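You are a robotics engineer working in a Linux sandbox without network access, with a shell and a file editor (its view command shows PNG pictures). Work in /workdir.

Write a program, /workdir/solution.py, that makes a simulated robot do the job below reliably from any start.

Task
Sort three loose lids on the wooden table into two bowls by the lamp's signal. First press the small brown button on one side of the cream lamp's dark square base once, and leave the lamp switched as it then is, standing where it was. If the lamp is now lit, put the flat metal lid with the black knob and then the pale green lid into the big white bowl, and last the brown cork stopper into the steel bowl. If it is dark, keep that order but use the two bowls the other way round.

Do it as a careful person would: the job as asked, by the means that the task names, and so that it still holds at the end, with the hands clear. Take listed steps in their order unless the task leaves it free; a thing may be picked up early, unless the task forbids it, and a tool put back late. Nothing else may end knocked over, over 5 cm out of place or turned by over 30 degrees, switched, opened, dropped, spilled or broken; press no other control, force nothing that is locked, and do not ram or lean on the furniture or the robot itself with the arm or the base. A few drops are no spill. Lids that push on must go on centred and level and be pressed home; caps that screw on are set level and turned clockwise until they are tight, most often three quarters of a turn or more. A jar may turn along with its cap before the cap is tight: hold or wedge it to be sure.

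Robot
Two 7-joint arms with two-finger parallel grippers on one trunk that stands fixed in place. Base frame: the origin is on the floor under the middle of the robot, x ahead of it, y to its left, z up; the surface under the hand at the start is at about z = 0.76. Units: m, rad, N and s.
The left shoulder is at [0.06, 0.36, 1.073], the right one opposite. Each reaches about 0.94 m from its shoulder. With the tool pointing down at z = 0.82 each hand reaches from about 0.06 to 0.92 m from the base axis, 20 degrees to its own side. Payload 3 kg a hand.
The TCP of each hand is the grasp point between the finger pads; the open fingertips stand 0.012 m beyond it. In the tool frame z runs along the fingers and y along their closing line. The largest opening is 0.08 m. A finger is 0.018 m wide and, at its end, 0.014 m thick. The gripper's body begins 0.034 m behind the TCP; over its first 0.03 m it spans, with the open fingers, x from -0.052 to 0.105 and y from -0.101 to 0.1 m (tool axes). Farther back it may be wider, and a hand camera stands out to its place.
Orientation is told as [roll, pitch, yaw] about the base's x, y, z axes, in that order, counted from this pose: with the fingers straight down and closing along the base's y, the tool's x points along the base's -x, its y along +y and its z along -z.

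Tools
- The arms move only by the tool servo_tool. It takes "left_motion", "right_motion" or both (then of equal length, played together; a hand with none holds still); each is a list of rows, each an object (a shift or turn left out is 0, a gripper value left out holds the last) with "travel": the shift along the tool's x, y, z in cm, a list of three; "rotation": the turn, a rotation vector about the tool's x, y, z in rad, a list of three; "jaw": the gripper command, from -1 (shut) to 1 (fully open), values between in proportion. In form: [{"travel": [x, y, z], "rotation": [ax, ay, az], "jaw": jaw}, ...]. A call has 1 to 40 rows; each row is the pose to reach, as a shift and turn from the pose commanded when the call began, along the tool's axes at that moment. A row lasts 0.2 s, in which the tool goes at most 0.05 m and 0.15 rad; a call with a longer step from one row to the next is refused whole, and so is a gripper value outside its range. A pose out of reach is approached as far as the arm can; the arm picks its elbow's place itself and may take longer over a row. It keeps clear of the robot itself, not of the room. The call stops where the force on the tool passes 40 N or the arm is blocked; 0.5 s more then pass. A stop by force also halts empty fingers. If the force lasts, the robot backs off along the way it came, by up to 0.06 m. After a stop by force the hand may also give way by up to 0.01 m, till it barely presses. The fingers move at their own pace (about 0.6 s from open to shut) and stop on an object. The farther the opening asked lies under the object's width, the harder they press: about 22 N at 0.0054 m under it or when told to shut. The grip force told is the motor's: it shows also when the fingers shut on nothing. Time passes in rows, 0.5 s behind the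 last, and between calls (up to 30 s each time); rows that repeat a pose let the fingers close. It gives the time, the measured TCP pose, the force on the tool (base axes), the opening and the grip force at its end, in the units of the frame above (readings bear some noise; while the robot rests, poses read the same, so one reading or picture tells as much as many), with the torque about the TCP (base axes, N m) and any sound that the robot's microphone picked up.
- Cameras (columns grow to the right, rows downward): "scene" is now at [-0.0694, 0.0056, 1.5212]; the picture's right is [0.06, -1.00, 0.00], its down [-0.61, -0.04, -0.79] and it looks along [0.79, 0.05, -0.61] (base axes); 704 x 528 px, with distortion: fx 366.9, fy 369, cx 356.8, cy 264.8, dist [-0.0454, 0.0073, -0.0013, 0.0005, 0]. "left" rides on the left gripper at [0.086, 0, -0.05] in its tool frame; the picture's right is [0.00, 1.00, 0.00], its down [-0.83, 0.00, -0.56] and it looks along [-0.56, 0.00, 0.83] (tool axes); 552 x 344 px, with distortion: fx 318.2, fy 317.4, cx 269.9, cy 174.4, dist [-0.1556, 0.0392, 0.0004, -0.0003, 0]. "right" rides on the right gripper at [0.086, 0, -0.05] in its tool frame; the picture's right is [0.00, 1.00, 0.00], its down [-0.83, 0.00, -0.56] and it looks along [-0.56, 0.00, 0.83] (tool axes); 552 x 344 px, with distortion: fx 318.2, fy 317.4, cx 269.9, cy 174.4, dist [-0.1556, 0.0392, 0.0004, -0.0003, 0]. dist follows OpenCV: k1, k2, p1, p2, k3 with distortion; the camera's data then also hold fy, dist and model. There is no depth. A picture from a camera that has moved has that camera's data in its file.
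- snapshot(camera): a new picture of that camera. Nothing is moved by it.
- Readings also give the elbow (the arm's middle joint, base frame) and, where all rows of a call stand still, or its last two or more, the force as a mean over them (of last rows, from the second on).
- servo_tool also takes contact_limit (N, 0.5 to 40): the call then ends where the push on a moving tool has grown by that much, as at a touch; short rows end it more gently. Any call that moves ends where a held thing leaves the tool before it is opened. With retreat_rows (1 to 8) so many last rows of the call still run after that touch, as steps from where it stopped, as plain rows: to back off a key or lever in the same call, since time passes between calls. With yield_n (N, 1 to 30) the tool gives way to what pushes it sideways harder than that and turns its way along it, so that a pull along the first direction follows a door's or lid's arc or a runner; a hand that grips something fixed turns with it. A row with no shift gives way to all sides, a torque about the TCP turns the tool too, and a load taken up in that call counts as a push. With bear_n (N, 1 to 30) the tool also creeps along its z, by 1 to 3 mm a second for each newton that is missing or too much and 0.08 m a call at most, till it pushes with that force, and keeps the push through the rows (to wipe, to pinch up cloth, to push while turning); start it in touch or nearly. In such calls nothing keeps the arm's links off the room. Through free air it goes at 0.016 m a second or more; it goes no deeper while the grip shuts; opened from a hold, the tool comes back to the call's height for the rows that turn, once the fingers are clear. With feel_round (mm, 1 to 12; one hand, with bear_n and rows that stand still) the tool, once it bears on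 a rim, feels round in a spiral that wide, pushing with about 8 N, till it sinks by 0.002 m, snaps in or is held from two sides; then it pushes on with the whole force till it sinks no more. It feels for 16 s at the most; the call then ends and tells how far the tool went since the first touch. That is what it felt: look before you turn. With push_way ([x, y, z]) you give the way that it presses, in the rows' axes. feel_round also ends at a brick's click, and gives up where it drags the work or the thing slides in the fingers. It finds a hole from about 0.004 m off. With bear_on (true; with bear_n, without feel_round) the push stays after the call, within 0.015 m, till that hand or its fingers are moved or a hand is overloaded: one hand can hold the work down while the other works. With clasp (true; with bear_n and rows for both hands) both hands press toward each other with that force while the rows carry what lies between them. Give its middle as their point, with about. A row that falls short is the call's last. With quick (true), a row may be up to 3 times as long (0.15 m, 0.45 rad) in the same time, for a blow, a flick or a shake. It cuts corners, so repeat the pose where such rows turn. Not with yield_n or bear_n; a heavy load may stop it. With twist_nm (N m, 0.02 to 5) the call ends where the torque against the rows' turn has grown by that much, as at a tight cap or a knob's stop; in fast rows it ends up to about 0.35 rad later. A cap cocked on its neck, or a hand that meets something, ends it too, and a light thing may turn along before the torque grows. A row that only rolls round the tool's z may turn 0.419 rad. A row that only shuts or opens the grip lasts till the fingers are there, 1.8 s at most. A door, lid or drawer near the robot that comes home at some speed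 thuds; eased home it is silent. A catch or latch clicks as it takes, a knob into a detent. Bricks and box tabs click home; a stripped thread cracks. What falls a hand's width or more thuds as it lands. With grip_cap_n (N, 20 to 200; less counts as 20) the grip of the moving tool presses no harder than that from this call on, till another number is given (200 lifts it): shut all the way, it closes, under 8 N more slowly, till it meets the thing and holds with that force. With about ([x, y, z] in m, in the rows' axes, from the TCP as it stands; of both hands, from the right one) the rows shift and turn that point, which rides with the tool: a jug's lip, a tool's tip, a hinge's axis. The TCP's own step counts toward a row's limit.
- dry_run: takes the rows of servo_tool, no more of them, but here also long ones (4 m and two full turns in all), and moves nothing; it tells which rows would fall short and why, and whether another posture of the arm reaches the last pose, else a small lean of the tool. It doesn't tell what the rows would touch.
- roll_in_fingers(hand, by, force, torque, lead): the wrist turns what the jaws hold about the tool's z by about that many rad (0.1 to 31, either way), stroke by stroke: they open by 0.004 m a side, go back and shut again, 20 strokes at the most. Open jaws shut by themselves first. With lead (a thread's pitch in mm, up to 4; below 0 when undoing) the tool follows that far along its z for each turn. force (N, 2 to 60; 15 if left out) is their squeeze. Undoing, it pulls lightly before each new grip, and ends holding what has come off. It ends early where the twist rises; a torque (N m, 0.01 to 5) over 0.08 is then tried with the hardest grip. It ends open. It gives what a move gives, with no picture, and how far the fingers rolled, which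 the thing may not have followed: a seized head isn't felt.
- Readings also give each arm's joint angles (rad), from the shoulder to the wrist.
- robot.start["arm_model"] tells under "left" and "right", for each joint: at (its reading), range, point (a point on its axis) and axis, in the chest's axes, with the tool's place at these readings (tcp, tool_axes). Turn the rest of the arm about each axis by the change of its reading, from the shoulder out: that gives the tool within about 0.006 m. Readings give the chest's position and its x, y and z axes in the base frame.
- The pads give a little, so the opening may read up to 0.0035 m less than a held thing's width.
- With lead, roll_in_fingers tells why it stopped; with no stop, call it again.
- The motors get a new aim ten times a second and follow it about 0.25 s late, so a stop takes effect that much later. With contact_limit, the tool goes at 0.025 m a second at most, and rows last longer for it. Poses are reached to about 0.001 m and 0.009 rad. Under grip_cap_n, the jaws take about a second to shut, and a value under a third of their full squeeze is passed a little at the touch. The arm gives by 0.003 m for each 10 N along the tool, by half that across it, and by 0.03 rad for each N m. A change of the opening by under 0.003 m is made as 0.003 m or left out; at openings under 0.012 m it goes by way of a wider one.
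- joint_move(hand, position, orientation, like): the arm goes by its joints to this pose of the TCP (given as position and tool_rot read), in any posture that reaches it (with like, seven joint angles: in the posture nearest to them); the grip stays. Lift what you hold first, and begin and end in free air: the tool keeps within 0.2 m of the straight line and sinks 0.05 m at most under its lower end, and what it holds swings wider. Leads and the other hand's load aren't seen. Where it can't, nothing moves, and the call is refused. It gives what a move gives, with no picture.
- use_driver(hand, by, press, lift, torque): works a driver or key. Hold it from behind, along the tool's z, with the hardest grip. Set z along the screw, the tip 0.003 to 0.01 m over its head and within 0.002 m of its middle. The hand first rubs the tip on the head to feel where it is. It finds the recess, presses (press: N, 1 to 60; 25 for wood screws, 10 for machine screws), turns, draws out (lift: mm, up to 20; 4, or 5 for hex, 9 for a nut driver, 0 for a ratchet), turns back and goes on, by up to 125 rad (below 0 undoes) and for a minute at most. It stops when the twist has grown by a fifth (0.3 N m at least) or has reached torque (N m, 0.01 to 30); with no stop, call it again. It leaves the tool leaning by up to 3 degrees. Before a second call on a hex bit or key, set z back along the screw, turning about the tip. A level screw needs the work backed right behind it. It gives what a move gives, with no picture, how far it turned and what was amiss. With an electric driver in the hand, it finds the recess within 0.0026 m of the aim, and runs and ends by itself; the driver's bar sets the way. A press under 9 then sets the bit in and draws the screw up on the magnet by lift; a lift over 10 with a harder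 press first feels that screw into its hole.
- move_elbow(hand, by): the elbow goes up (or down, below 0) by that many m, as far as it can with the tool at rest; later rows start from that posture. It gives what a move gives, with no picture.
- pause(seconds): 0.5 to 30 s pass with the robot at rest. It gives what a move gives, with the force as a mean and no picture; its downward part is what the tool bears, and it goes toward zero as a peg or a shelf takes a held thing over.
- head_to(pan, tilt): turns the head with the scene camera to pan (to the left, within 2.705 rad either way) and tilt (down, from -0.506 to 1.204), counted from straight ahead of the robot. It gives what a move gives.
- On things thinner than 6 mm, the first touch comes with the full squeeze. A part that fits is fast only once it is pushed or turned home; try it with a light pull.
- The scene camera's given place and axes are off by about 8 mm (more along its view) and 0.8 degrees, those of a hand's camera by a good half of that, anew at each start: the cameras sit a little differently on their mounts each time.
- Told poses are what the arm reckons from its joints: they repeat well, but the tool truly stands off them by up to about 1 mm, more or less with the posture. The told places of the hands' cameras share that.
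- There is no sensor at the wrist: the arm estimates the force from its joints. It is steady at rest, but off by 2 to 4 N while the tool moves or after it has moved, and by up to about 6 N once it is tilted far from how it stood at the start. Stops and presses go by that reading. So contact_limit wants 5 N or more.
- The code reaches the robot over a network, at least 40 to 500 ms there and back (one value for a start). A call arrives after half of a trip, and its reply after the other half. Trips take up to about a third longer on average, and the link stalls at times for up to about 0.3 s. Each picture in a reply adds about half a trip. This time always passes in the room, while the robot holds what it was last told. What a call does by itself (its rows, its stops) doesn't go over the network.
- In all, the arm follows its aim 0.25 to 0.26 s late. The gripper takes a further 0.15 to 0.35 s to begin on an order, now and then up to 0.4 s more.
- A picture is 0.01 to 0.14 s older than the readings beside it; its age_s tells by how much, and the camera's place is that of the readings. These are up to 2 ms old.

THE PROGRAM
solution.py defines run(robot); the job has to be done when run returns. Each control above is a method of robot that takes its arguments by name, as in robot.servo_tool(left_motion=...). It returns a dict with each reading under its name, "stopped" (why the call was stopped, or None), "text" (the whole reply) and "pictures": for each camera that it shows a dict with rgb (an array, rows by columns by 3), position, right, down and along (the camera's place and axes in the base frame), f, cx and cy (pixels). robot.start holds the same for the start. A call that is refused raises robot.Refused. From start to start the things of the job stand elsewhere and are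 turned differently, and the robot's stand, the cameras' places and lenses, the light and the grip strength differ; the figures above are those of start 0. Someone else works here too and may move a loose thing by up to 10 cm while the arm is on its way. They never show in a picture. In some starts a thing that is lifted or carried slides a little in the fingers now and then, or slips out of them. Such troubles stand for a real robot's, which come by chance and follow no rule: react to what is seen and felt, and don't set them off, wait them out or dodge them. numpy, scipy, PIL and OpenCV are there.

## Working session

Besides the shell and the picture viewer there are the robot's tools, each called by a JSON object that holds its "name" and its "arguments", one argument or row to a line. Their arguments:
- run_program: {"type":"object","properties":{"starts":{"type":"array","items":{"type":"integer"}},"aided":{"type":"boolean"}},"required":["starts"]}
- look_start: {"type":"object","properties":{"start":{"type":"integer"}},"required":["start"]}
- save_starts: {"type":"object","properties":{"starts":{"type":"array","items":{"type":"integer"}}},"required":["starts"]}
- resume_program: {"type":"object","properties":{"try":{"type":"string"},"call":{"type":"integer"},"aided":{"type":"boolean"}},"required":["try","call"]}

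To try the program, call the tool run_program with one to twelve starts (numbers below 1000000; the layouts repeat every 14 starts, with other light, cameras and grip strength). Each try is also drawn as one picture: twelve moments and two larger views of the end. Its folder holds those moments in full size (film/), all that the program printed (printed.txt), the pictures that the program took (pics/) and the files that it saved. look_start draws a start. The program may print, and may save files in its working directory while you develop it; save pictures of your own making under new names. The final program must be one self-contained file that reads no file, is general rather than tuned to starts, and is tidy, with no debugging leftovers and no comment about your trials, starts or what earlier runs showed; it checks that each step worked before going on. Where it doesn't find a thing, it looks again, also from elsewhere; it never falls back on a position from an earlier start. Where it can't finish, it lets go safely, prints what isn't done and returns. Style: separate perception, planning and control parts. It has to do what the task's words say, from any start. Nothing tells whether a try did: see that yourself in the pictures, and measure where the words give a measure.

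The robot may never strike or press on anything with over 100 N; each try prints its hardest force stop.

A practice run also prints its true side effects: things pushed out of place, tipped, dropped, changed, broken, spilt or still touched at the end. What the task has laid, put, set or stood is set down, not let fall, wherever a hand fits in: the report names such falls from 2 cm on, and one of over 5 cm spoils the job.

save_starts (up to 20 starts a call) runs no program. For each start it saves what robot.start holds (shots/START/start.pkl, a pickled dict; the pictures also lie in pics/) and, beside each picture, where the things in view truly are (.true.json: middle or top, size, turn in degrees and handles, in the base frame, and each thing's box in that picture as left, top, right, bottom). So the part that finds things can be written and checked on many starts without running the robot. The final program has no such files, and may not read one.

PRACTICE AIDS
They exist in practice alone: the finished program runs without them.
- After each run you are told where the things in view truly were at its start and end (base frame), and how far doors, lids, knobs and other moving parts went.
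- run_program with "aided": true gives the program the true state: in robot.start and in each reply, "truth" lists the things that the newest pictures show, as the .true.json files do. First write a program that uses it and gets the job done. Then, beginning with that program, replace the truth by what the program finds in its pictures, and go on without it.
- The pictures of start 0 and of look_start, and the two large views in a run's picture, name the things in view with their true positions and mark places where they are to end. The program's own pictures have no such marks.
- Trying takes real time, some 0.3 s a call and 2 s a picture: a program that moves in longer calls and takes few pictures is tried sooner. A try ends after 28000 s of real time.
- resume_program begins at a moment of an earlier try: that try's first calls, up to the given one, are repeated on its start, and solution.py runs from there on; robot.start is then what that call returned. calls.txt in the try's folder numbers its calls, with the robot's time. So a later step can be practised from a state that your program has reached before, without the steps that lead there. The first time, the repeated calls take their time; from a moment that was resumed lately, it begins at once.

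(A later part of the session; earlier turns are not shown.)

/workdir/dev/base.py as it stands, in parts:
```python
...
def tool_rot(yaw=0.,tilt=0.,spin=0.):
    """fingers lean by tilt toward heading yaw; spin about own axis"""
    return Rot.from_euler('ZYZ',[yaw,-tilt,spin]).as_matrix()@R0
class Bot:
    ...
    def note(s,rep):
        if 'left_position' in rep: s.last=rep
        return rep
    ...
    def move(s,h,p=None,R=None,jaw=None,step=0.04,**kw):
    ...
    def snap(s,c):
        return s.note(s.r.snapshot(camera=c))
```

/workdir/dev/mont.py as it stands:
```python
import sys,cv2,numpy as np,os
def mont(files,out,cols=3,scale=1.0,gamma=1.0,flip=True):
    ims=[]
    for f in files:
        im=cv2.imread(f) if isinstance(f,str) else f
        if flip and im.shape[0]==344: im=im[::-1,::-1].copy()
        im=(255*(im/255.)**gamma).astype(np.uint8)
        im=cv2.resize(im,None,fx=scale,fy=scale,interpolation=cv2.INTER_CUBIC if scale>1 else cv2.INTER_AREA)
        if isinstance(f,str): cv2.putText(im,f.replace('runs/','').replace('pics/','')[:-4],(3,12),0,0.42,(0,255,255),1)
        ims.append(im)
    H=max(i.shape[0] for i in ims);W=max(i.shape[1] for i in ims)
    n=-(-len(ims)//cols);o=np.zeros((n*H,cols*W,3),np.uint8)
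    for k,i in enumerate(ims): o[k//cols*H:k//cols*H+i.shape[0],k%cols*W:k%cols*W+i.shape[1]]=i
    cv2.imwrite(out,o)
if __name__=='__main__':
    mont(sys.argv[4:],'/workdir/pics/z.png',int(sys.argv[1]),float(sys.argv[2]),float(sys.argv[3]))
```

View /workdir/pics/z1.png

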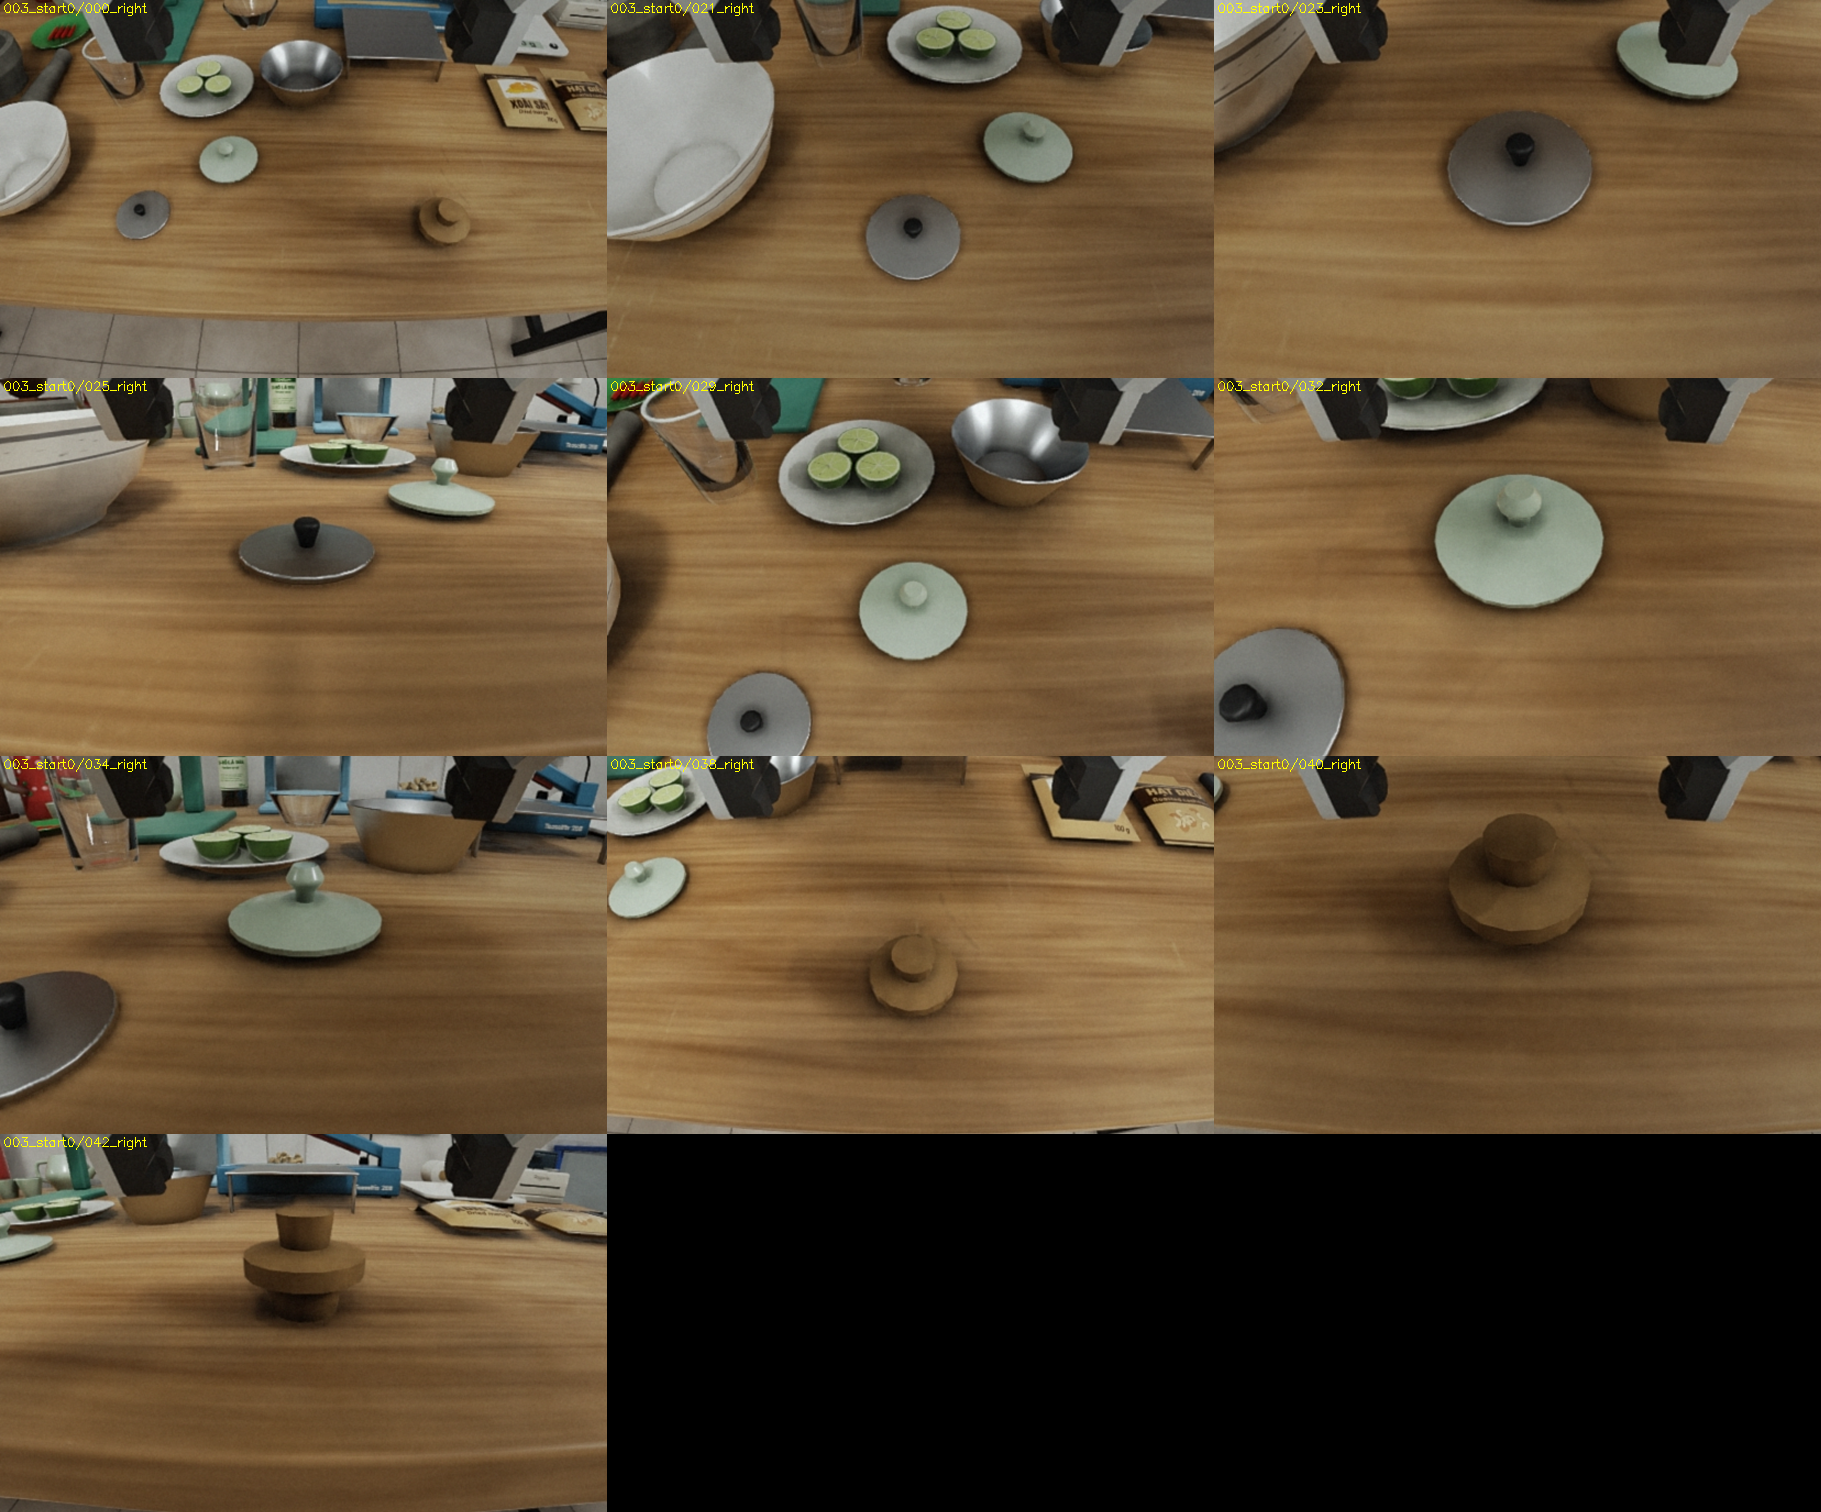

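View /workdir/pics/z2.png

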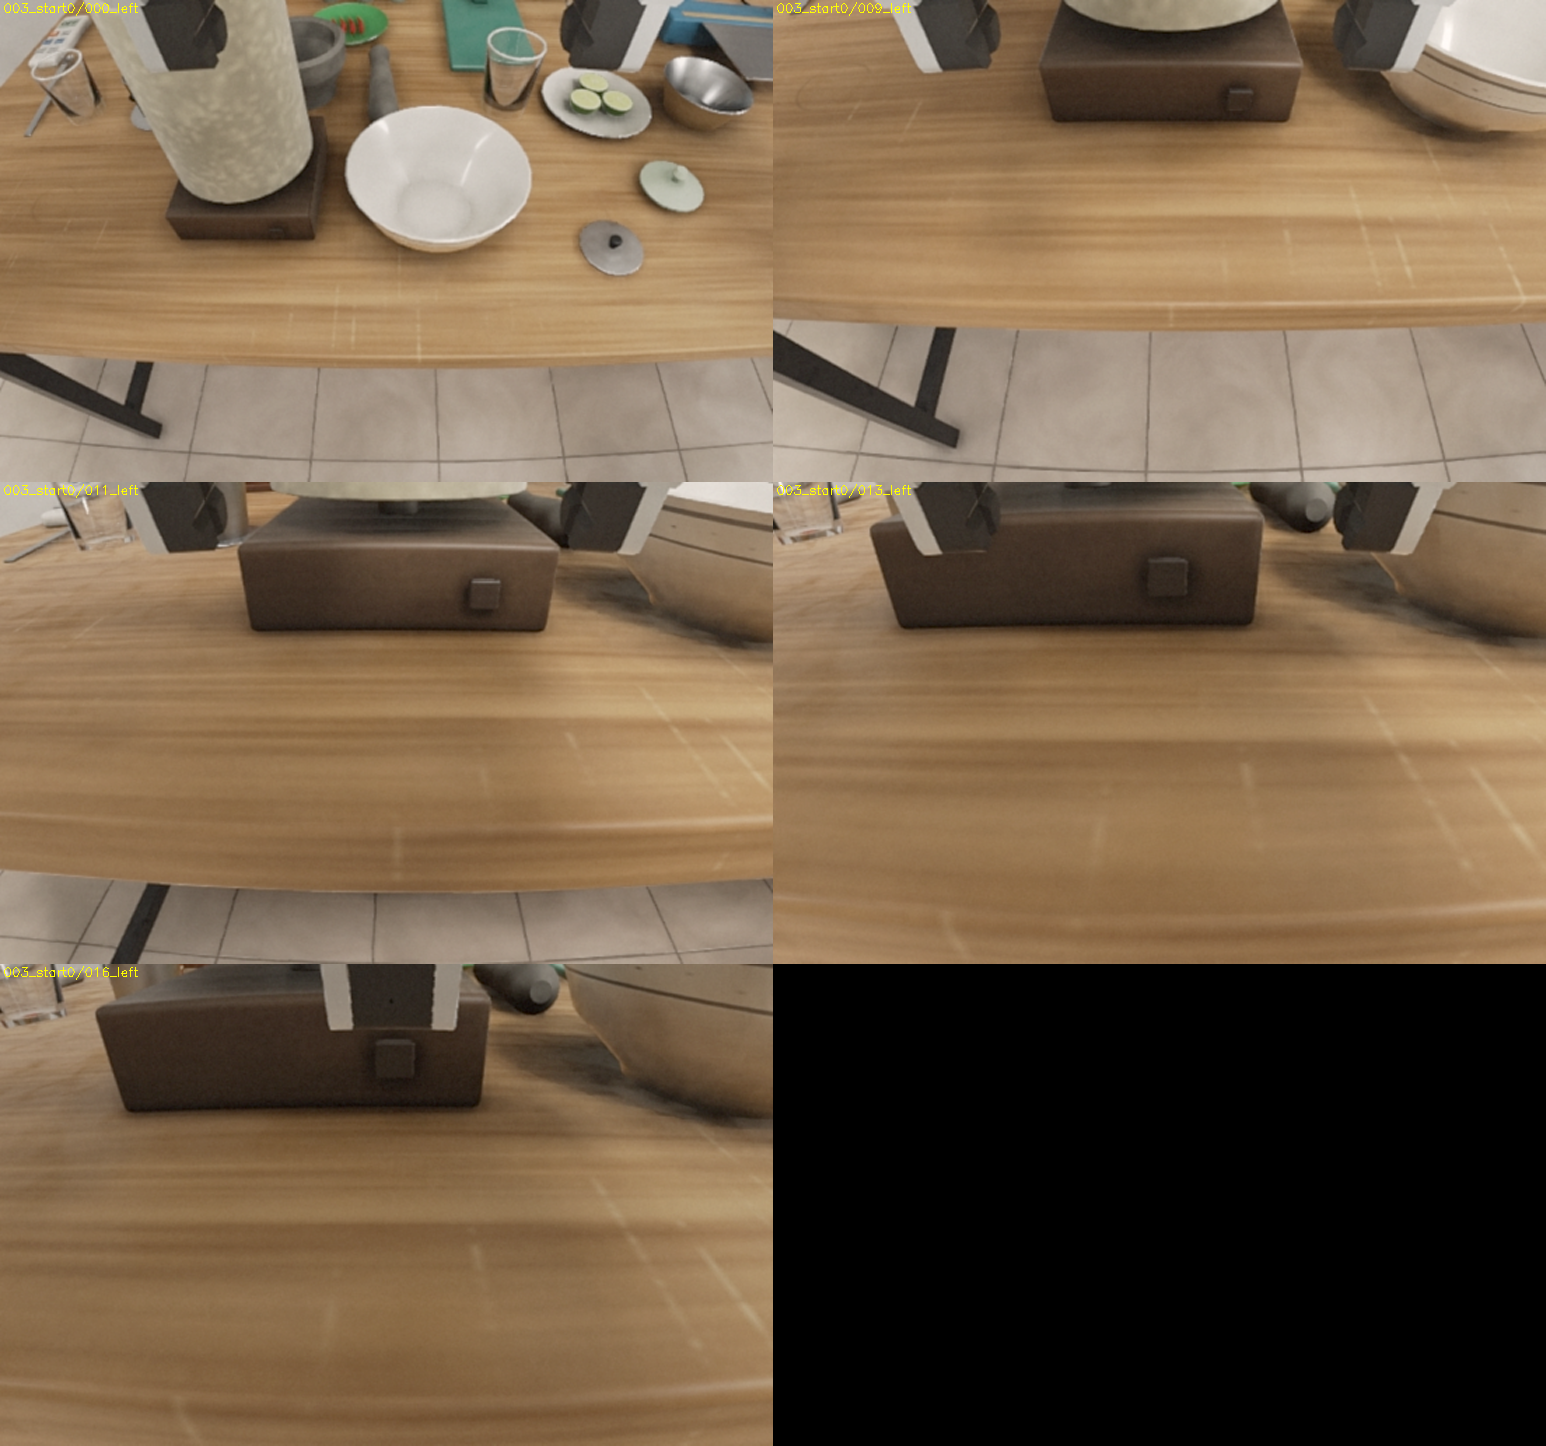

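View /workdir/pics/z.png

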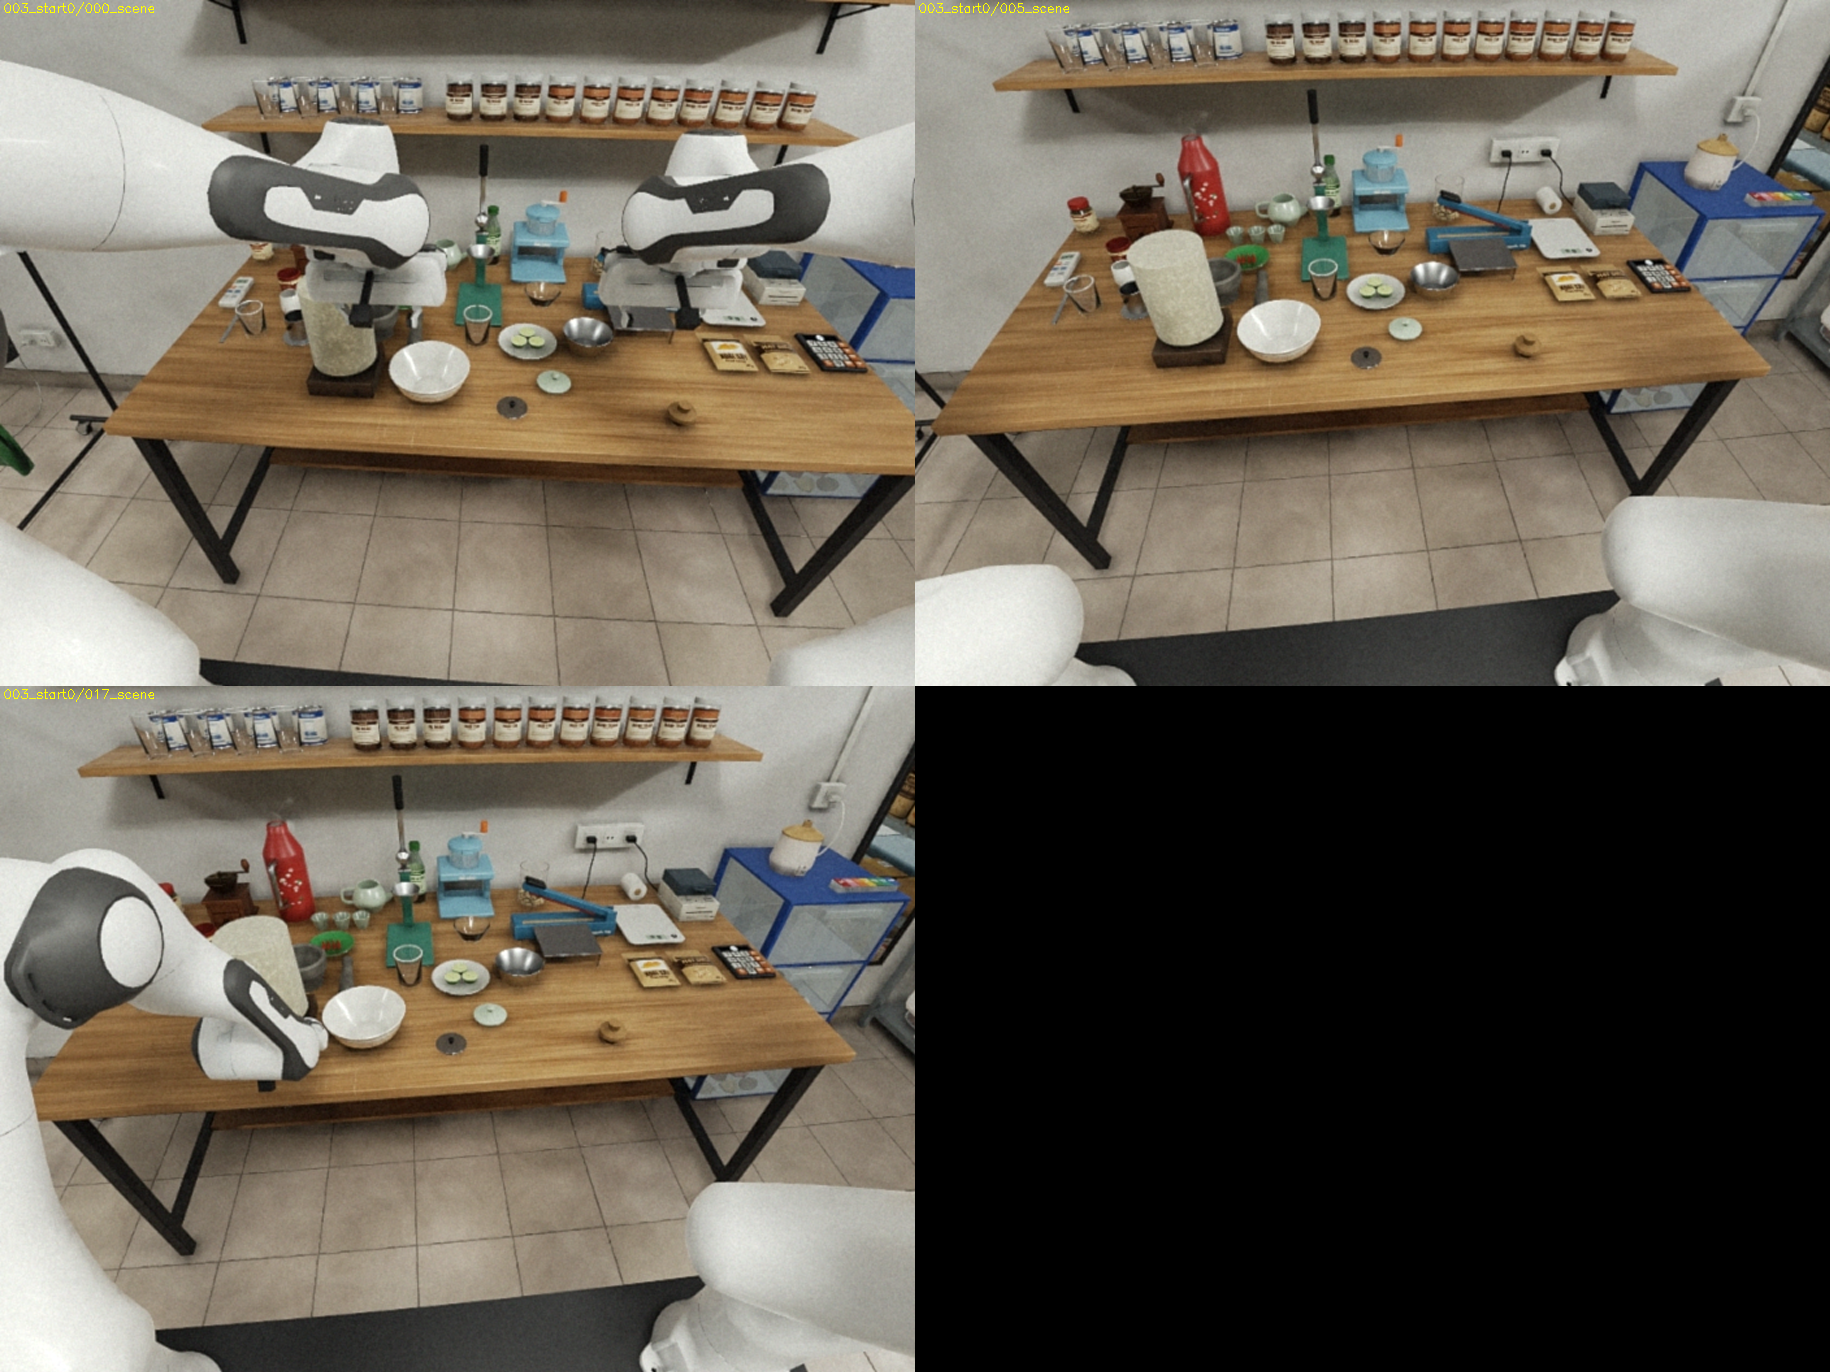

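```bash
cd /workdir; cat dev/base.py > solution.py; cat >> solution.py <<'E'
def run(robot):
    b=Bot(robot)
    b.move('left',[0.3,0.6,1.1])
    b.move('right',[0.74,-0.66,0.92],jaw=1)
    def probe(tilt,spin,roll=0):
        R=Rot.from_euler('x',np.radians(roll)).as_matrix()@tool_rot(0,np.radians(tilt),spin)
        b.move('right',[0.74,-0.66,0.88],R)
        pts=np.array([[x,y,-0.034] for x in(-0.052,0.105) for y in (-.1,.1)]+[[x,y,0.012] for x in(-0.009,0.009) for y in (-.054,.054)]+[[-.09,0,-.11]])
        low=-(pts@R.T)[:,2].min()
        b.move('right',[0.74,-0.66,0.76+low+0.008],R)
        rep=b.move('right',[0.74,-0.66,0.765],R,step=0.0012,contact_limit=6)
        print('PROBE',tilt,spin,roll,'box',round(low,4),'got',round(rep['right_position'][2]-0.76,4),rep['right_wrist_force'],rep['right_torque'],rep['stopped'])
        b.move('right',[0.74,-0.66,0.88],R)
    for t in (0,20,25,30,40): probe(t,0)
    b.move('right',[0.74,-0.66,0.9],tool_rot(0,0,1.5))
    for t in (0,35,45,55,65,75): probe(t,3.14159)
    b.snap('scene')
E
cat > dev/cam.py <<'E'
import numpy as np,cv2,json
def load(p):
    d=json.load(open(p+'.json')); d['rgb']=cv2.imread(p+'.png')[:,:,::-1].copy()
    for k in('position','right','down','along','dist'): d[k]=np.array(d[k],float)
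    return d
def proj(c,P):
    P=np.asarray(P,float)-c['position']; z=P@c['along']; x=P@c['right']/z; y=P@c['down']/z
    k1,k2,p1,p2,k3=c['dist']; r=x*x+y*y; g=1+r*(k1+r*(k2+r*k3))
    return np.stack([c['f']*(x*g+2*p1*x*y+p2*(r+2*x*x))+c['cx'],c['fy']*(y*g+p1*(r+2*y*y)+2*p2*x*y)+c['cy']],-1)
def plane(c,o,u,v,w,h,res,gamma=0.7,grid=True):
    a=np.arange(-w,w,res);b=np.arange(h[1],h[0],-res)
    P=np.array(o)+a[None,:,None]*np.array(u)+b[:,None,None]*np.array(v)
    m=proj(c,P).astype(np.float32)
    im=cv2.remap(c['rgb'][:,:,::-1].copy(),m[...,0],m[...,1],cv2.INTER_CUBIC)
    im=(255*(im/255.)**gamma).astype(np.uint8)
    if grid:
      for x in np.arange(-30,31)*0.01:
        for z in np.arange(-3,31)*0.01:
            cv2.circle(im,(int(round((x+w)/res)),int(round((h[1]-z)/res))),2 if x==0 or z==0 else 1,(0,0,255) if x==0 or z==0 else (255,255,0),-1)
    return im
E
cd dev; python3 -c "
from cam import *
R='../runs/003_start0/pics/'
ims=[plane(load(R+f),o,[0,-1,0],[0,0,1],0.05,(-0.02,0.065),0.0002) for f,o in [('025_right',[0.688,-0.057,.76]),('034_right',[0.772,-0.156,.76]),('042_right',[0.67,-0.419,.76])]]
a=np.hstack(ims)
b=np.hstack([plane(load(R+'011_left'),[0.695,.33,.76],[0,-1,0],[0,0,1],0.1,(-0.01,0.075),0.0002),plane(load(R+'005_scene'),[0.77,.33,.76],[0.36,-.933,0],[0,0,1],0.25,(-0.08,0.345),0.001,grid=False)[:425]])
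cv2.imwrite('../pics/z.png',np.vstack([a,b[:,:a.shape[1]]]))
"
```

```text
(no output)
```

View /workdir/pics/z.png

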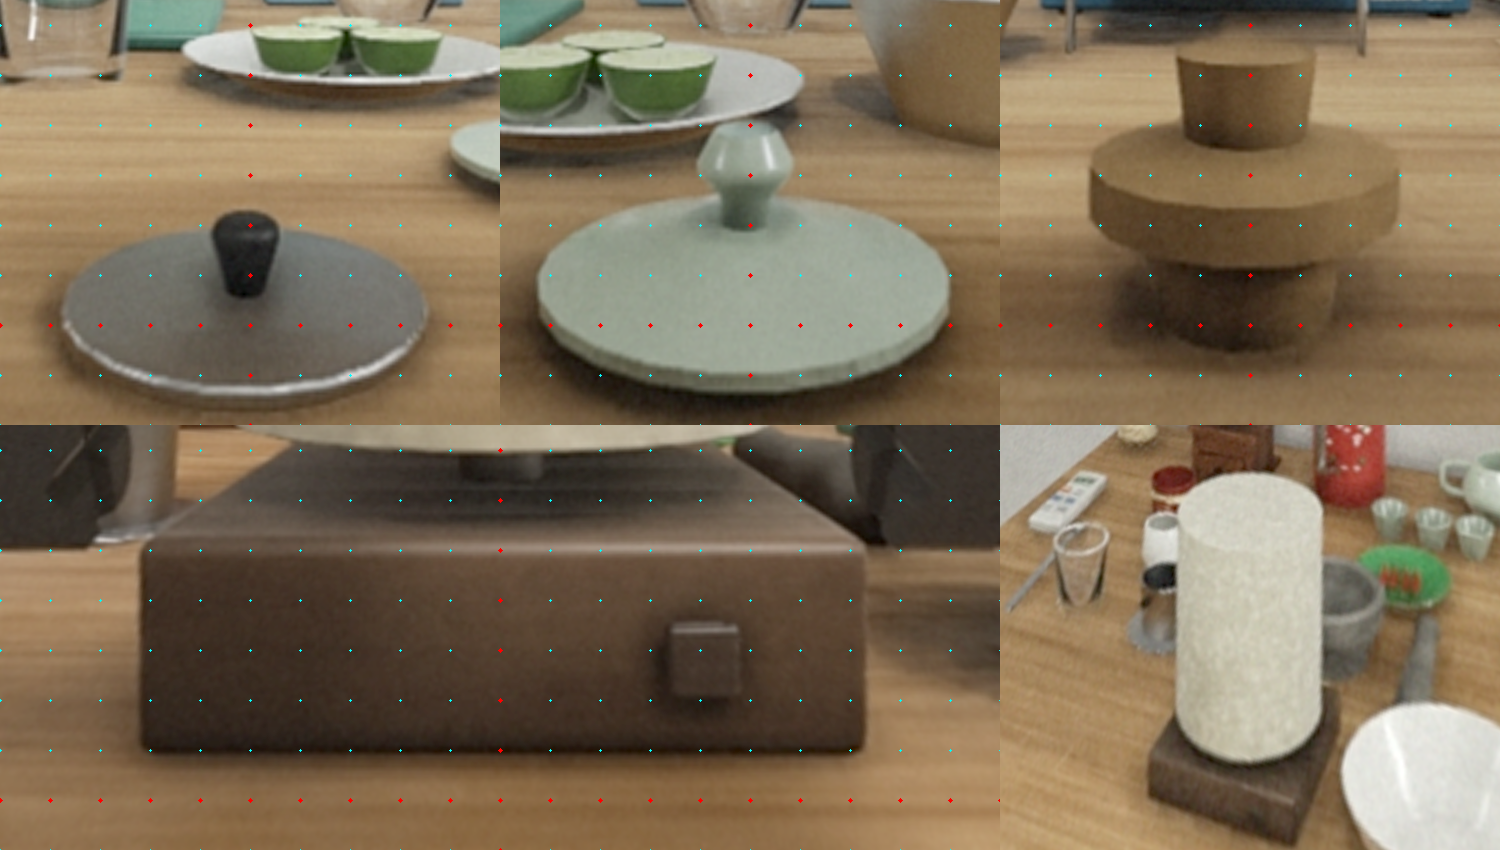

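{"name": "run_program", "arguments": {
  "starts": [0],
  "aided": true
}}

```text
start 0: the program ran to its end; ended at 112 s after 48 calls; force stops 0; side effects: none; picture: runs/004_start0/film.png
truly, at the start (base frame, m): night lamp button middle [0.692, 0.29, 0.782], slid to -0.0 (shut 0.0, open 0.002); phin lid middle [0.688, -0.057, 0.769], turned 82.0 degrees; noodle bowl middle [0.738, 0.13, 0.796], turned -95.0 degrees; teapot lid middle [0.772, -0.156, 0.777], turned -96.0 degrees; flask cork middle [0.67, -0.419, 0.785], turned -96.0 degrees; steel weighing bowl middle [0.92, -0.25, 0.786], turned 3.0 degrees; rechargeable night lamp middle [0.77, 0.33, 0.887], turned -90.0 degrees
truly, at the end (base frame, m): night lamp button middle [0.692, 0.29, 0.782], slid to -0.0 (shut 0.0, open 0.002); phin lid middle [0.688, -0.057, 0.769], turned 82.0 degrees; noodle bowl middle [0.738, 0.13, 0.796], turned -95.0 degrees; teapot lid middle [0.772, -0.156, 0.777], turned -96.0 degrees; flask cork middle [0.67, -0.419, 0.785], turned -96.0 degrees; steel weighing bowl middle [0.92, -0.25, 0.786], turned 3.0 degrees; unsealed mango bag middle [0.921, -0.61, 0.772], turned -90.0 degrees; unsealed cashew bag middle [0.921, -0.74, 0.772], turned -90.0 degrees; calculator clear key middle [0.872, -0.846, 0.777], slid to -0.0 (shut 0.0, open 0.002); calculator one key middle [0.898, -0.846, 0.777], slid to -0.0 (shut 0.0, open 0.002); calculator zero key middle [0.872, -0.872, 0.777], slid to -0.0 (shut 0.0, open 0.002); calculator four key middle [0.924, -0.846, 0.777], slid to -0.0 (shut 0.0, open 0.002); calculator two key middle [0.898, -0.872, 0.777], slid to -0.0 (shut 0.0, open 0.002); calculator equals key middle [0.872, -0.898,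 0.777], slid to -0.0 (shut 0.0, open 0.002); calculator seven key middle [0.95, -0.846, 0.777], slid to -0.0 (shut 0.0, open 0.002); calculator five key middle [0.924, -0.872, 0.777], slid to -0.0 (shut 0.0, open 0.002)
truly, parts that move: night lamp button slides from 0 (shut) to 2 (open) mm: -0 at the start, -0 to -0 on the way, -0 at the end; calculator clear key slides from 0 (shut) to 2 (open) mm: -0 at the start, -0 to -0 on the way, -0 at the end; calculator one key slides from 0 (shut) to 2 (open) mm: -0 at the start, -0 to -0 on the way, -0 at the end; calculator zero key slides from 0 (shut) to 2 (open) mm: -0 at the start, -0 to -0 on the way, -0 at the end; calculator four key slides from 0 (shut) to 2 (open) mm: -0 at the start, -0 to -0 on the way, -0 at the end; calculator two key slides from 0 (shut) to 2 (open) mm: -0 at the start, -0 to -0 on the way, -0 at the end; calculator equals key slides from 0 (shut) to 2 (open) mm: -0 at the start, -0 to -0 on the way, -0 at the end; calculator seven key slides from 0 (shut) to 2 (open) mm: -0 at the start, -0 to -0 on the way, -0 at the end
, 0.506, 1.663, -0.724, -0.394, -3.314] []
PROBE 55 3.14159 0 box 0.0231 got 0.0164 [1.8, 1.0, 1.3] [0.02, 0.05, 0.0] stopped in row 17 (right hand): the force on the tool changed by as much as was asked; the commanded pose now lies on the row's line, as far along as the tool got
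right t 91.3 to [ 0.74 -0.66  0.88] err [-0.0009 -0.0009 -0.0006] 0.006 None [3.3, 0.1, -1.0] 0.08 [-1.089, 0.965, 0.6, 1.803, -0.799, -0.305, -3.19] []
right t 92.7 to [ 0.74 -0.66  0.88] err [-0.0005 -0.0002  0.0005] 0.0077 None [2.1, 0.9, -1.4] 0.08 [-1.086, 1.052, 0.597, 1.785, -0.775, -0.517, -3.267] []
right t 94.0 to [ 0.74   -0.66    0.8031] err [ 0.0008  0.0011 -0.0001] 0.0072 None [2.1, 1.3, -2.1] 0.08 [-1.035, 1.243, 0.555, 1.656, -0.78, -0.562, -3.342] []
right t 98.3 to [ 0.74  -0.66   0.765] err [0.0001 0.     0.0229] 0.0039 stopped in row 16 (right hand): the force on the tool changed by as much as was asked; the commanded pose now lies on the row's line, as far along as the tool got [3.2, 1.6, 0.0] 0.08 [-1.026, 1.276, 0.545, 1.625, -0.798, -0.56, -3.332] []
PROBE 65 3.14159 0 box 0.0351 got 0.0279 [3.2, 1.6, 0.0] [0.12, -0.06, 0.02] stopped in row 16 (right hand): the force on the tool changed by as much as was asked; the commanded pose now lies on the row's line, as far along as the tool got
right t 99.9 to [ 0.74 -0.66  0.88] err [ 0.     -0.0001 -0.0003] 0.0017 None [2.9, 0.0, -1.1] 0.08 [-1.072, 1.042, 0.583, 1.787, -0.763, -0.515, -3.266] []
right t 101.5 to [ 0.74 -0.66  0.88] err [ 0.     -0.0005  0.0007] 0.0069 None [3.0, 0.2, -0.2] 0.08 [-1.26, 1.295, 0.853, 1.784, -0.735, -0.567, -3.62] []
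right t 103.6 to [ 0.74   -0.66    0.8265] err [-0.0006 -0.0001 -0.0002] 0.0079 None [2.7, 0.1, -0.8] 0.08 [-1.237, 1.429, 0.829, 1.684, -0.817, -0.569, -3.627] []
right t 110.0 to [ 0.74  -0.66   0.765] err [-0.0003 -0.0002  0.0334] 0.0054 stopped in row 27 (right hand): the force on the tool changed by as much as was asked; the commanded pose now lies on the row's line, as far along as the tool got [2.7, 1.6, 0.9] 0.08 [-1.215, 1.497, 0.808, 1.616, -0.862, -0.578, -3.615] []
PROBE 75 3.14159 0 box 0.0585 got 0.0384 [2.7, 1.6, 0.9] [-0.04, 0.23, -0.19] stopped in row 27 (right hand): the force on the tool changed by as much as was asked; the commanded pose now lies on the row's line, as far along as the tool got
right t 111.5 to [ 0.74 -0.66  0.88] err [ 0.0001  0.     -0.0007] 0.0053 None [3.5, 2.0, -0.9] 0.08 [-1.258, 1.299, 0.857, 1.789, -0.716, -0.574, -3.648] []
```

```bash
cd /workdir; grep PROBE runs/004_start0/printed.txt | cut -c1-110; head -12 runs/004_start0/calls.txt | cut -c1-200
```

```text
PROBE 0 0 0 box 0.012 got 0.0119 [1.1, 1.1, 0.0] [-0.08, 0.15, 0.07] stopped in row 10 (right hand): the force
PROBE 20 0 0 box 0.0144 got 0.0144 [0.8, 1.1, -0.1] [-0.14, -0.04, 0.05] stopped in row 11 (right hand): the f
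PROBE 25 0 0 box 0.0147 got 0.0145 [2.9, 1.0, 0.0] [-0.22, 0.24, 0.13] stopped in row 11 (right hand): the for
PROBE 30 0 0 box 0.0231 got 0.0144 [1.4, 1.3, 0.1] [-0.16, -0.17, 0.03] stopped in row 18 (right hand): the fo
PROBE 40 0 0 box 0.0414 got 0.0229 [1.7, 0.6, -0.7] [-0.1, -0.08, -0.05] stopped in row 27 (right hand): the f
PROBE 0 3.14159 0 box 0.012 got 0.012 [1.1, 2.5, 0.4] [-0.23, 0.22, 0.11] stopped in row 11 (right hand): the 
PROBE 35 3.14159 0 box 0.015 got 0.0152 [1.5, 0.8, 0.0] [0.07, 0.06, 0.09] stopped in row 11 (right hand): the
PROBE 45 3.14159 0 box 0.0148 got 0.0149 [1.6, 1.8, -0.2] [-0.1, 0.01, 0.02] stopped in row 11 (right hand): t
PROBE 55 3.14159 0 box 0.0231 got 0.0164 [1.8, 1.0, 1.3] [0.02, 0.05, 0.0] stopped in row 17 (right hand): the
PROBE 65 3.14159 0 box 0.0351 got 0.0279 [3.2, 1.6, 0.0] [0.12, -0.06, 0.02] stopped in row 16 (right hand): t
PROBE 75 3.14159 0 box 0.0585 got 0.0384 [2.7, 1.6, 0.9] [-0.04, 0.23, -0.19] stopped in row 27 (right hand): 
1 3.4 s servo_tool
2 6.8 s servo_tool
3 8.2 s servo_tool
4 9.8 s servo_tool
5 12.9 s servo_tool
6 15.2 s servo_tool
7 17.5 s servo_tool
8 19.2 s servo_tool
9 22.4 s servo_tool
10 24.1 s servo_tool
11 25.4 s servo_tool
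12 27.1 s servo_tool
```

```bash
cd /workdir; cat dev/base.py > solution.py; cat >> solution.py <<'E'
def truth(rep):
    t=rep['truth']; t=t if isinstance(t,list) else t['things']
    return {o['name']:o for o in t}
def run(robot):
    b=Bot(robot)
    b.move('left',[0.3,0.6,1.1])
    b.move('right',[0.3,-0.7,1.1])
    b.note(robot.head_to(pan=-0.1,tilt=0.75))
    T=truth(b.snap('scene'))
    bt=np.array(T['night lamp button']['handles'][0])
    R=tool_rot(np.radians(10),np.radians(35))
    tip=R@np.array([-0.009,-0.050,0.012])
    b.move('left',bt-tip+[-0.15,0,0.2],R)
    b.move('left',bt-tip+[-0.06,0,0.02],R); b.snap('left')
    b.move('left',bt-tip+[-0.02,0,0.0],R); b.snap('left')
    b.move('left',bt-tip+[-0.003,0,0.0],R,step=0.005)
    for k in range(9):
        d=R.T@np.array([0.1,0,0])
        rep=b.note(robot.servo_tool(left_motion=[dict(travel=d.tolist())]*4))
        t=truth(b.snap('left'))
        print('STEP',np.round(rep['left_position']+tip-bt,4),rep['left_wrist_force'],rep['left_torque'],{k:v for k,v in rep.items() if k not in robot.start and 'joints' not in k},t['night lamp button']['now'],t['night lamp button']['centre'])
    rep=b.move('left',bt-tip+[-0.02,0,0.0],R); b.snap('left')
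    print('STEP',{k:v for k,v in rep.items() if k not in robot.start})
    b.move('left',bt-tip+[-0.06,0,0.02],R); b.snap('left')
    b.move('left',bt-tip+[-0.15,0,0.2],R)
    b.move('left',[0.3,0.6,1.1],tool_rot()); b.snap('scene')
    print('.'*3000)
E
```

```text
(no output)
```

{"name": "run_program", "arguments": {
  "starts": [0,3],
  "aided": true
}}

```text
start 0: the program ran to its end; ended at 52 s after 35 calls; force stops 0; side effects: none; picture: runs/005_start0/film.png
truly, at the start (base frame, m): night lamp button middle [0.692, 0.29, 0.782], slid to -0.0 (shut 0.0, open 0.002); phin lid middle [0.688, -0.057, 0.769], turned 82.0 degrees; noodle bowl middle [0.738, 0.13, 0.796], turned -95.0 degrees; teapot lid middle [0.772, -0.156, 0.777], turned -96.0 degrees; flask cork middle [0.67, -0.419, 0.785], turned -96.0 degrees; steel weighing bowl middle [0.92, -0.25, 0.786], turned 3.0 degrees; rechargeable night lamp middle [0.77, 0.33, 0.887], turned -90.0 degrees
truly, at the end (base frame, m): night lamp button middle [0.696, 0.289, 0.782], slid to -0.0 (shut 0.0, open 0.002); phin lid middle [0.688, -0.057, 0.769], turned 82.0 degrees; noodle bowl middle [0.738, 0.13, 0.796], turned -95.0 degrees; teapot lid middle [0.772, -0.156, 0.777], turned -96.0 degrees; flask cork middle [0.67, -0.419, 0.785], turned -96.0 degrees; steel weighing bowl middle [0.92, -0.25, 0.786], turned 3.0 degrees
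truly, parts that move: night lamp button slides from 0 (shut) to 2 (open) mm: -0 at the start, -0 to 2 on the way, -0 at the end
..............................................................................................................................................................................................................................................................................................................................................................................................................................................................................................................................................................................................................................................................................................................................................................................................................................................................................................................................................................................................................................................................................................................................................................................................................................................................................................................................................................................................................................................................................................................................................................................................................................................................................................................................................................................................................................................................................................................................................................................................................................................................................................................................................................................................................................................................................................................................................................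.....................................................................................................................................................................................................................................

start 3: the program crashed; ended at 27 s after 16 calls; force stops 0; side effects: night lamp key is still touched; picture: runs/005_start3/film.png
truly, at the start (base frame, m): night lamp button middle [0.642, 0.24, 0.782], slid to -0.0 (shut 0.0, open 0.002); phin lid middle [0.613, -0.098, 0.769], turned 37.0 degrees; noodle bowl middle [0.697, 0.065, 0.796], turned 85.0 degrees; teapot lid middle [0.72, -0.18, 0.777], turned 0.0 degrees; flask cork middle [0.717, -0.513, 0.785], turned -57.0 degrees; steel weighing bowl middle [0.87, -0.3, 0.786], turned 3.0 degrees; rechargeable night lamp middle [0.72, 0.28, 0.887], turned -90.0 degrees; stone pestle middle [0.89, 0.142, 0.778], turned 4.0 degrees; juice glass middle [0.86, -0.02, 0.81], turned 11.0 degrees; stone mortar middle [0.9, 0.25, 0.8], turned 0.0 degrees; lime half middle [0.857, -0.127, 0.774], turned -9.0 degrees
truly, at the end (base frame, m): phin lid middle [0.613, -0.098, 0.769], turned 37.0 degrees; noodle bowl middle [0.697, 0.065, 0.796], turned 85.0 degrees; teapot lid middle [0.72, -0.18, 0.777], turned 0.0 degrees; flask cork middle [0.717, -0.513, 0.785], turned -57.0 degrees; steel weighing bowl middle [0.87, -0.3, 0.786], turned 3.0 degrees; rechargeable night lamp middle [0.72, 0.28, 0.887], turned -90.0 degrees; stone mortar middle [0.9, 0.25, 0.8], turned 0.0 degrees; stone pestle middle [0.89, 0.142, 0.778], turned 4.0 degrees; coffee glass middle [0.87, 0.57, 0.803], turned -10.0 degrees; juice glass middle [0.86, -0.02, 0.81], turned 11.0 degrees
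truly, parts that move: night lamp button slides from 0 (shut) to 2 (open) mm: -0 at the start, -0 to 0.2 on the way, 0.2 at the end
left t 4.6 to [0.3 0.6 1.1] err [ 0.0007 -0.0008 -0.0001] 0.0 None [-0.5, -0.5, 0.7] 0.0799 [-0.192, -0.785, -0.501, 2.613, -0.365, 1.269, -0.447] []
right t 7.8 to [ 0.3 -0.7  1.1] err [ 0.      0.0001 -0.0001] 0.0045 None [0.3, 2.0, -0.5] 0.0799 [-0.335, -0.501, -0.553, 2.423, -0.278, 1.171, -0.719] []
left t 13.5 to [0.4673 0.2868 0.9867] err [-0.0012  0.001  -0.0002] 0.0031 None [0.1, -0.4, 1.1] 0.0799 [-0.325, -0.461, 0.532, 2.972, -0.295, 0.002, 0.698] []
left t 15.9 to [0.5573 0.2868 0.8067] err [ 0.0002 -0.0009 -0.0004] 0.0022 None [-0.6, 0.3, 1.6] 0.0799 [-2.108, -0.702, 2.285, 2.602, -0.332, -0.531, 0.96] []
left t 17.7 to [0.5973 0.2868 0.7867] err [-0.0006  0.     -0.0002] 0.0018 None [-1.1, -0.5, -0.6] 0.0799 [-2.232, -0.778, 2.365, 2.454, -0.37, -0.499, 0.993] []
left t 19.9 to [0.6143 0.2868 0.7867] err [-0.0001  0.      0.0001] 0.0031 None [-2.7, -1.2, -0.2] 0.0799 [-2.276, -0.782, 2.388, 2.398, -0.396, -0.468, 1.0] []
STEP [-0.0022  0.0002  0.    ] [-2.2, -0.8, 0.4] [-0.05, -0.09, -0.03] {'left_mean force': [-2.3, -0.8, 0.38], 'right_mean force': [0.3, 0.78, -0.42]} -0.0 [0.642, 0.24, 0.782]
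STEP [-0.0015  0.      0.    ] [-2.7, -0.7, -0.2] [-0.05, -0.19, 0.0] {'left_mean force': [-2.73, -0.65, -0.07], 'right_mean force': [0.34, 0.77, -0.44]} -0.0 [0.642, 0.24, 0.782]
Traceback (most recent call last):
  File "solution.py", line 52, in run
    print('STEP',np.round(rep['left_position']+tip-bt,4),rep['left_wrist_force'],rep['left_torque'],{k:v for k,v in rep.items() if k not in robot.start and 'joints' not in k},t['night lamp button']['now'],t['night lamp button']['centre'])
                                                                                                                                                                               ~^^^^^^^^^^^^^^^^^^^^^
KeyError: 'night lamp button'
```

```bash
cd /workdir; R=runs/005_start0; grep -v '^\.\.\.' $R/printed.txt | sed "s/'right_mean force'[^]]*]//" | cut -c1-220;  ls $R/pics/*.png | xargs -n1 basename | tr '\n' ' '; L=($R/pics/*left.png); S=($R/pics/*scene.png); python3 dev/mont.py 3 0.85 1 ${S[1]} ${L[1]} ${L[2]} ${S[2]} ${L[-1]} ${L[-3]}
```

```text
left t 3.4 to [0.3 0.6 1.1] err [-0.0007 -0.0002 -0.0003] 0.0049 None [0.8, -1.1, 1.4] 0.08 [-0.154, -0.806, -0.538, 2.613, -0.391, 1.281, -0.429] []
right t 7.0 to [ 0.3 -0.7  1.1] err [-0.001  -0.0003  0.    ] 0.003 None [0.9, 2.2, 0.1] 0.08 [-0.318, -0.506, -0.571, 2.421, -0.286, 1.176, -0.717] []
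left t 12.2 to [0.5173 0.3368 0.9867] err [0.0002 0.0003 0.0008] 0.0019 None [-1.3, 1.7, 1.0] 0.08 [-0.445, -0.269, 0.394, 2.81, -0.684, -0.031, 0.834] []
left t 14.8 to [0.6073 0.3368 0.8067] err [ 0.     -0.0001  0.    ] 0.0037 None [-0.8, 1.8, 0.3] 0.08 [-2.3, -0.777, 2.257, 2.424, -0.627, -0.543, 1.127] []
left t 16.9 to [0.6473 0.3368 0.7867] err [-0.0002 -0.0005 -0.0001] 0.0013 None [-0.1, 1.8, 0.4] 0.08 [-2.417, -0.843, 2.349, 2.267, -0.658, -0.492, 1.164] []
left t 19.3 to [0.6643 0.3368 0.7867] err [0.0002 0.     0.0002] 0.0013 None [-2.2, 1.8, 0.0] 0.08 [-2.47, -0.843, 2.388, 2.204, -0.689, -0.452, 1.176] []
STEP [-0.0017 -0.0002  0.0002] [-1.1, 2.3, -0.5] [-0.22, -0.13, -0.11] {'left_mean force': [-1.1, 2.3, -0.51], } -0.0 [0.692, 0.29, 0.782]
STEP [-0.0009 -0.0002  0.0002] [-1.5, 1.9, -0.1] [-0.25, -0.1, -0.07] {'left_mean force': [-1.47, 1.78, -0.08], } -0.0 [0.692, 0.29, 0.782]
STEP [-0.0002 -0.0002  0.    ] [-2.9, 2.2, -0.3] [-0.29, -0.13, -0.12] {'left_mean force': [-2.81, 2.02, -0.25], } 0.0004 [0.692, 0.29, 0.782]
STEP [ 0.001  -0.0002  0.0002] [-3.0, 2.4, -0.8] [-0.23, -0.05, -0.17] {'left_mean force': [-3.02, 2.24, -0.79], , 'heard': 'click'} 0.0013 [0.693, 0.29, 0.782]
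STEP [ 0.0016 -0.0003  0.0004] [-3.5, 2.0, -1.3] [-0.21, -0.1, -0.2] {'left_mean force': [-3.41, 2.09, -1.37], } 0.0014 [0.694, 0.29, 0.782]
STEP [0.003 0.    0.   ] [-5.5, 2.2, 1.0] [-0.32, -0.28, -0.24] {'left_mean force': [-5.46, 2.24, 0.97], } 0.002 [0.695, 0.29, 0.782]
STEP [ 0.0043 -0.0004  0.0002] [-4.6, 1.4, 1.8] [-0.28, -0.2, -0.34] {'left_mean force': [-4.48, 1.39, 1.49], } 0.0015 [0.696, 0.29, 0.782]
STEP [ 0.0047 -0.0003  0.0002] [-4.2, -0.4, 1.5] [-0.26, -0.08, -0.37] {'left_mean force': [-4.22, -0.09, 1.45], } 0.0018 [0.697, 0.29, 0.782]
STEP [ 0.0059 -0.0006  0.0001] [-3.7, 0.6, 1.6] [-0.3, -0.15, -0.29] {'left_mean force': [-3.84, 1.27, 1.87], } 0.0016 [0.698, 0.289, 0.782]
left t 42.5 to [0.6473 0.3368 0.7867] err [ 0.0008  0.0005 -0.0001] 0.0045 None [-0.4, 2.6, 0.6] 0.08 [-2.421, -0.845, 2.349, 2.264, -0.658, -0.496, 1.164] []
STEP {"left joints allow a turn about the tool's z of": [5.061, -1.745]}
left t 44.5 to [0.6073 0.3368 0.8067] err [-0.0001 -0.0004  0.0002] 0.0061 None [1.8, 3.3, 1.0] 0.08 [-2.304, -0.77, 2.258, 2.426, -0.635, -0.534, 1.127] []
left t 47.8 to [0.5173 0.3368 0.9867] err [-0.0003 -0.0005 -0.0001] 0.0071 None [-0.9, 1.8, -0.9] 0.08 [-0.424, -0.264, 0.375, 2.805, -0.707, -0.021, 0.853] []
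left t 50.8 to [0.3 0.6 1.1] err [-0.0007 -0.0012 -0.0015] 0.0086 None [0.2, 0.9, 0.1] 0.08 [-0.154, -0.808, -0.538, 2.616, -0.387, 1.278, -0.428] []
000_left.png 000_right.png 000_scene.png 005_scene.png 009_left.png 011_left.png 015_left.png 017_left.png 019_left.png 022_left.png 024_left.png 027_left.png 029_left.png 031_left.png 034_left.png 036_left.png 039_left.png 043_scene.png 
```

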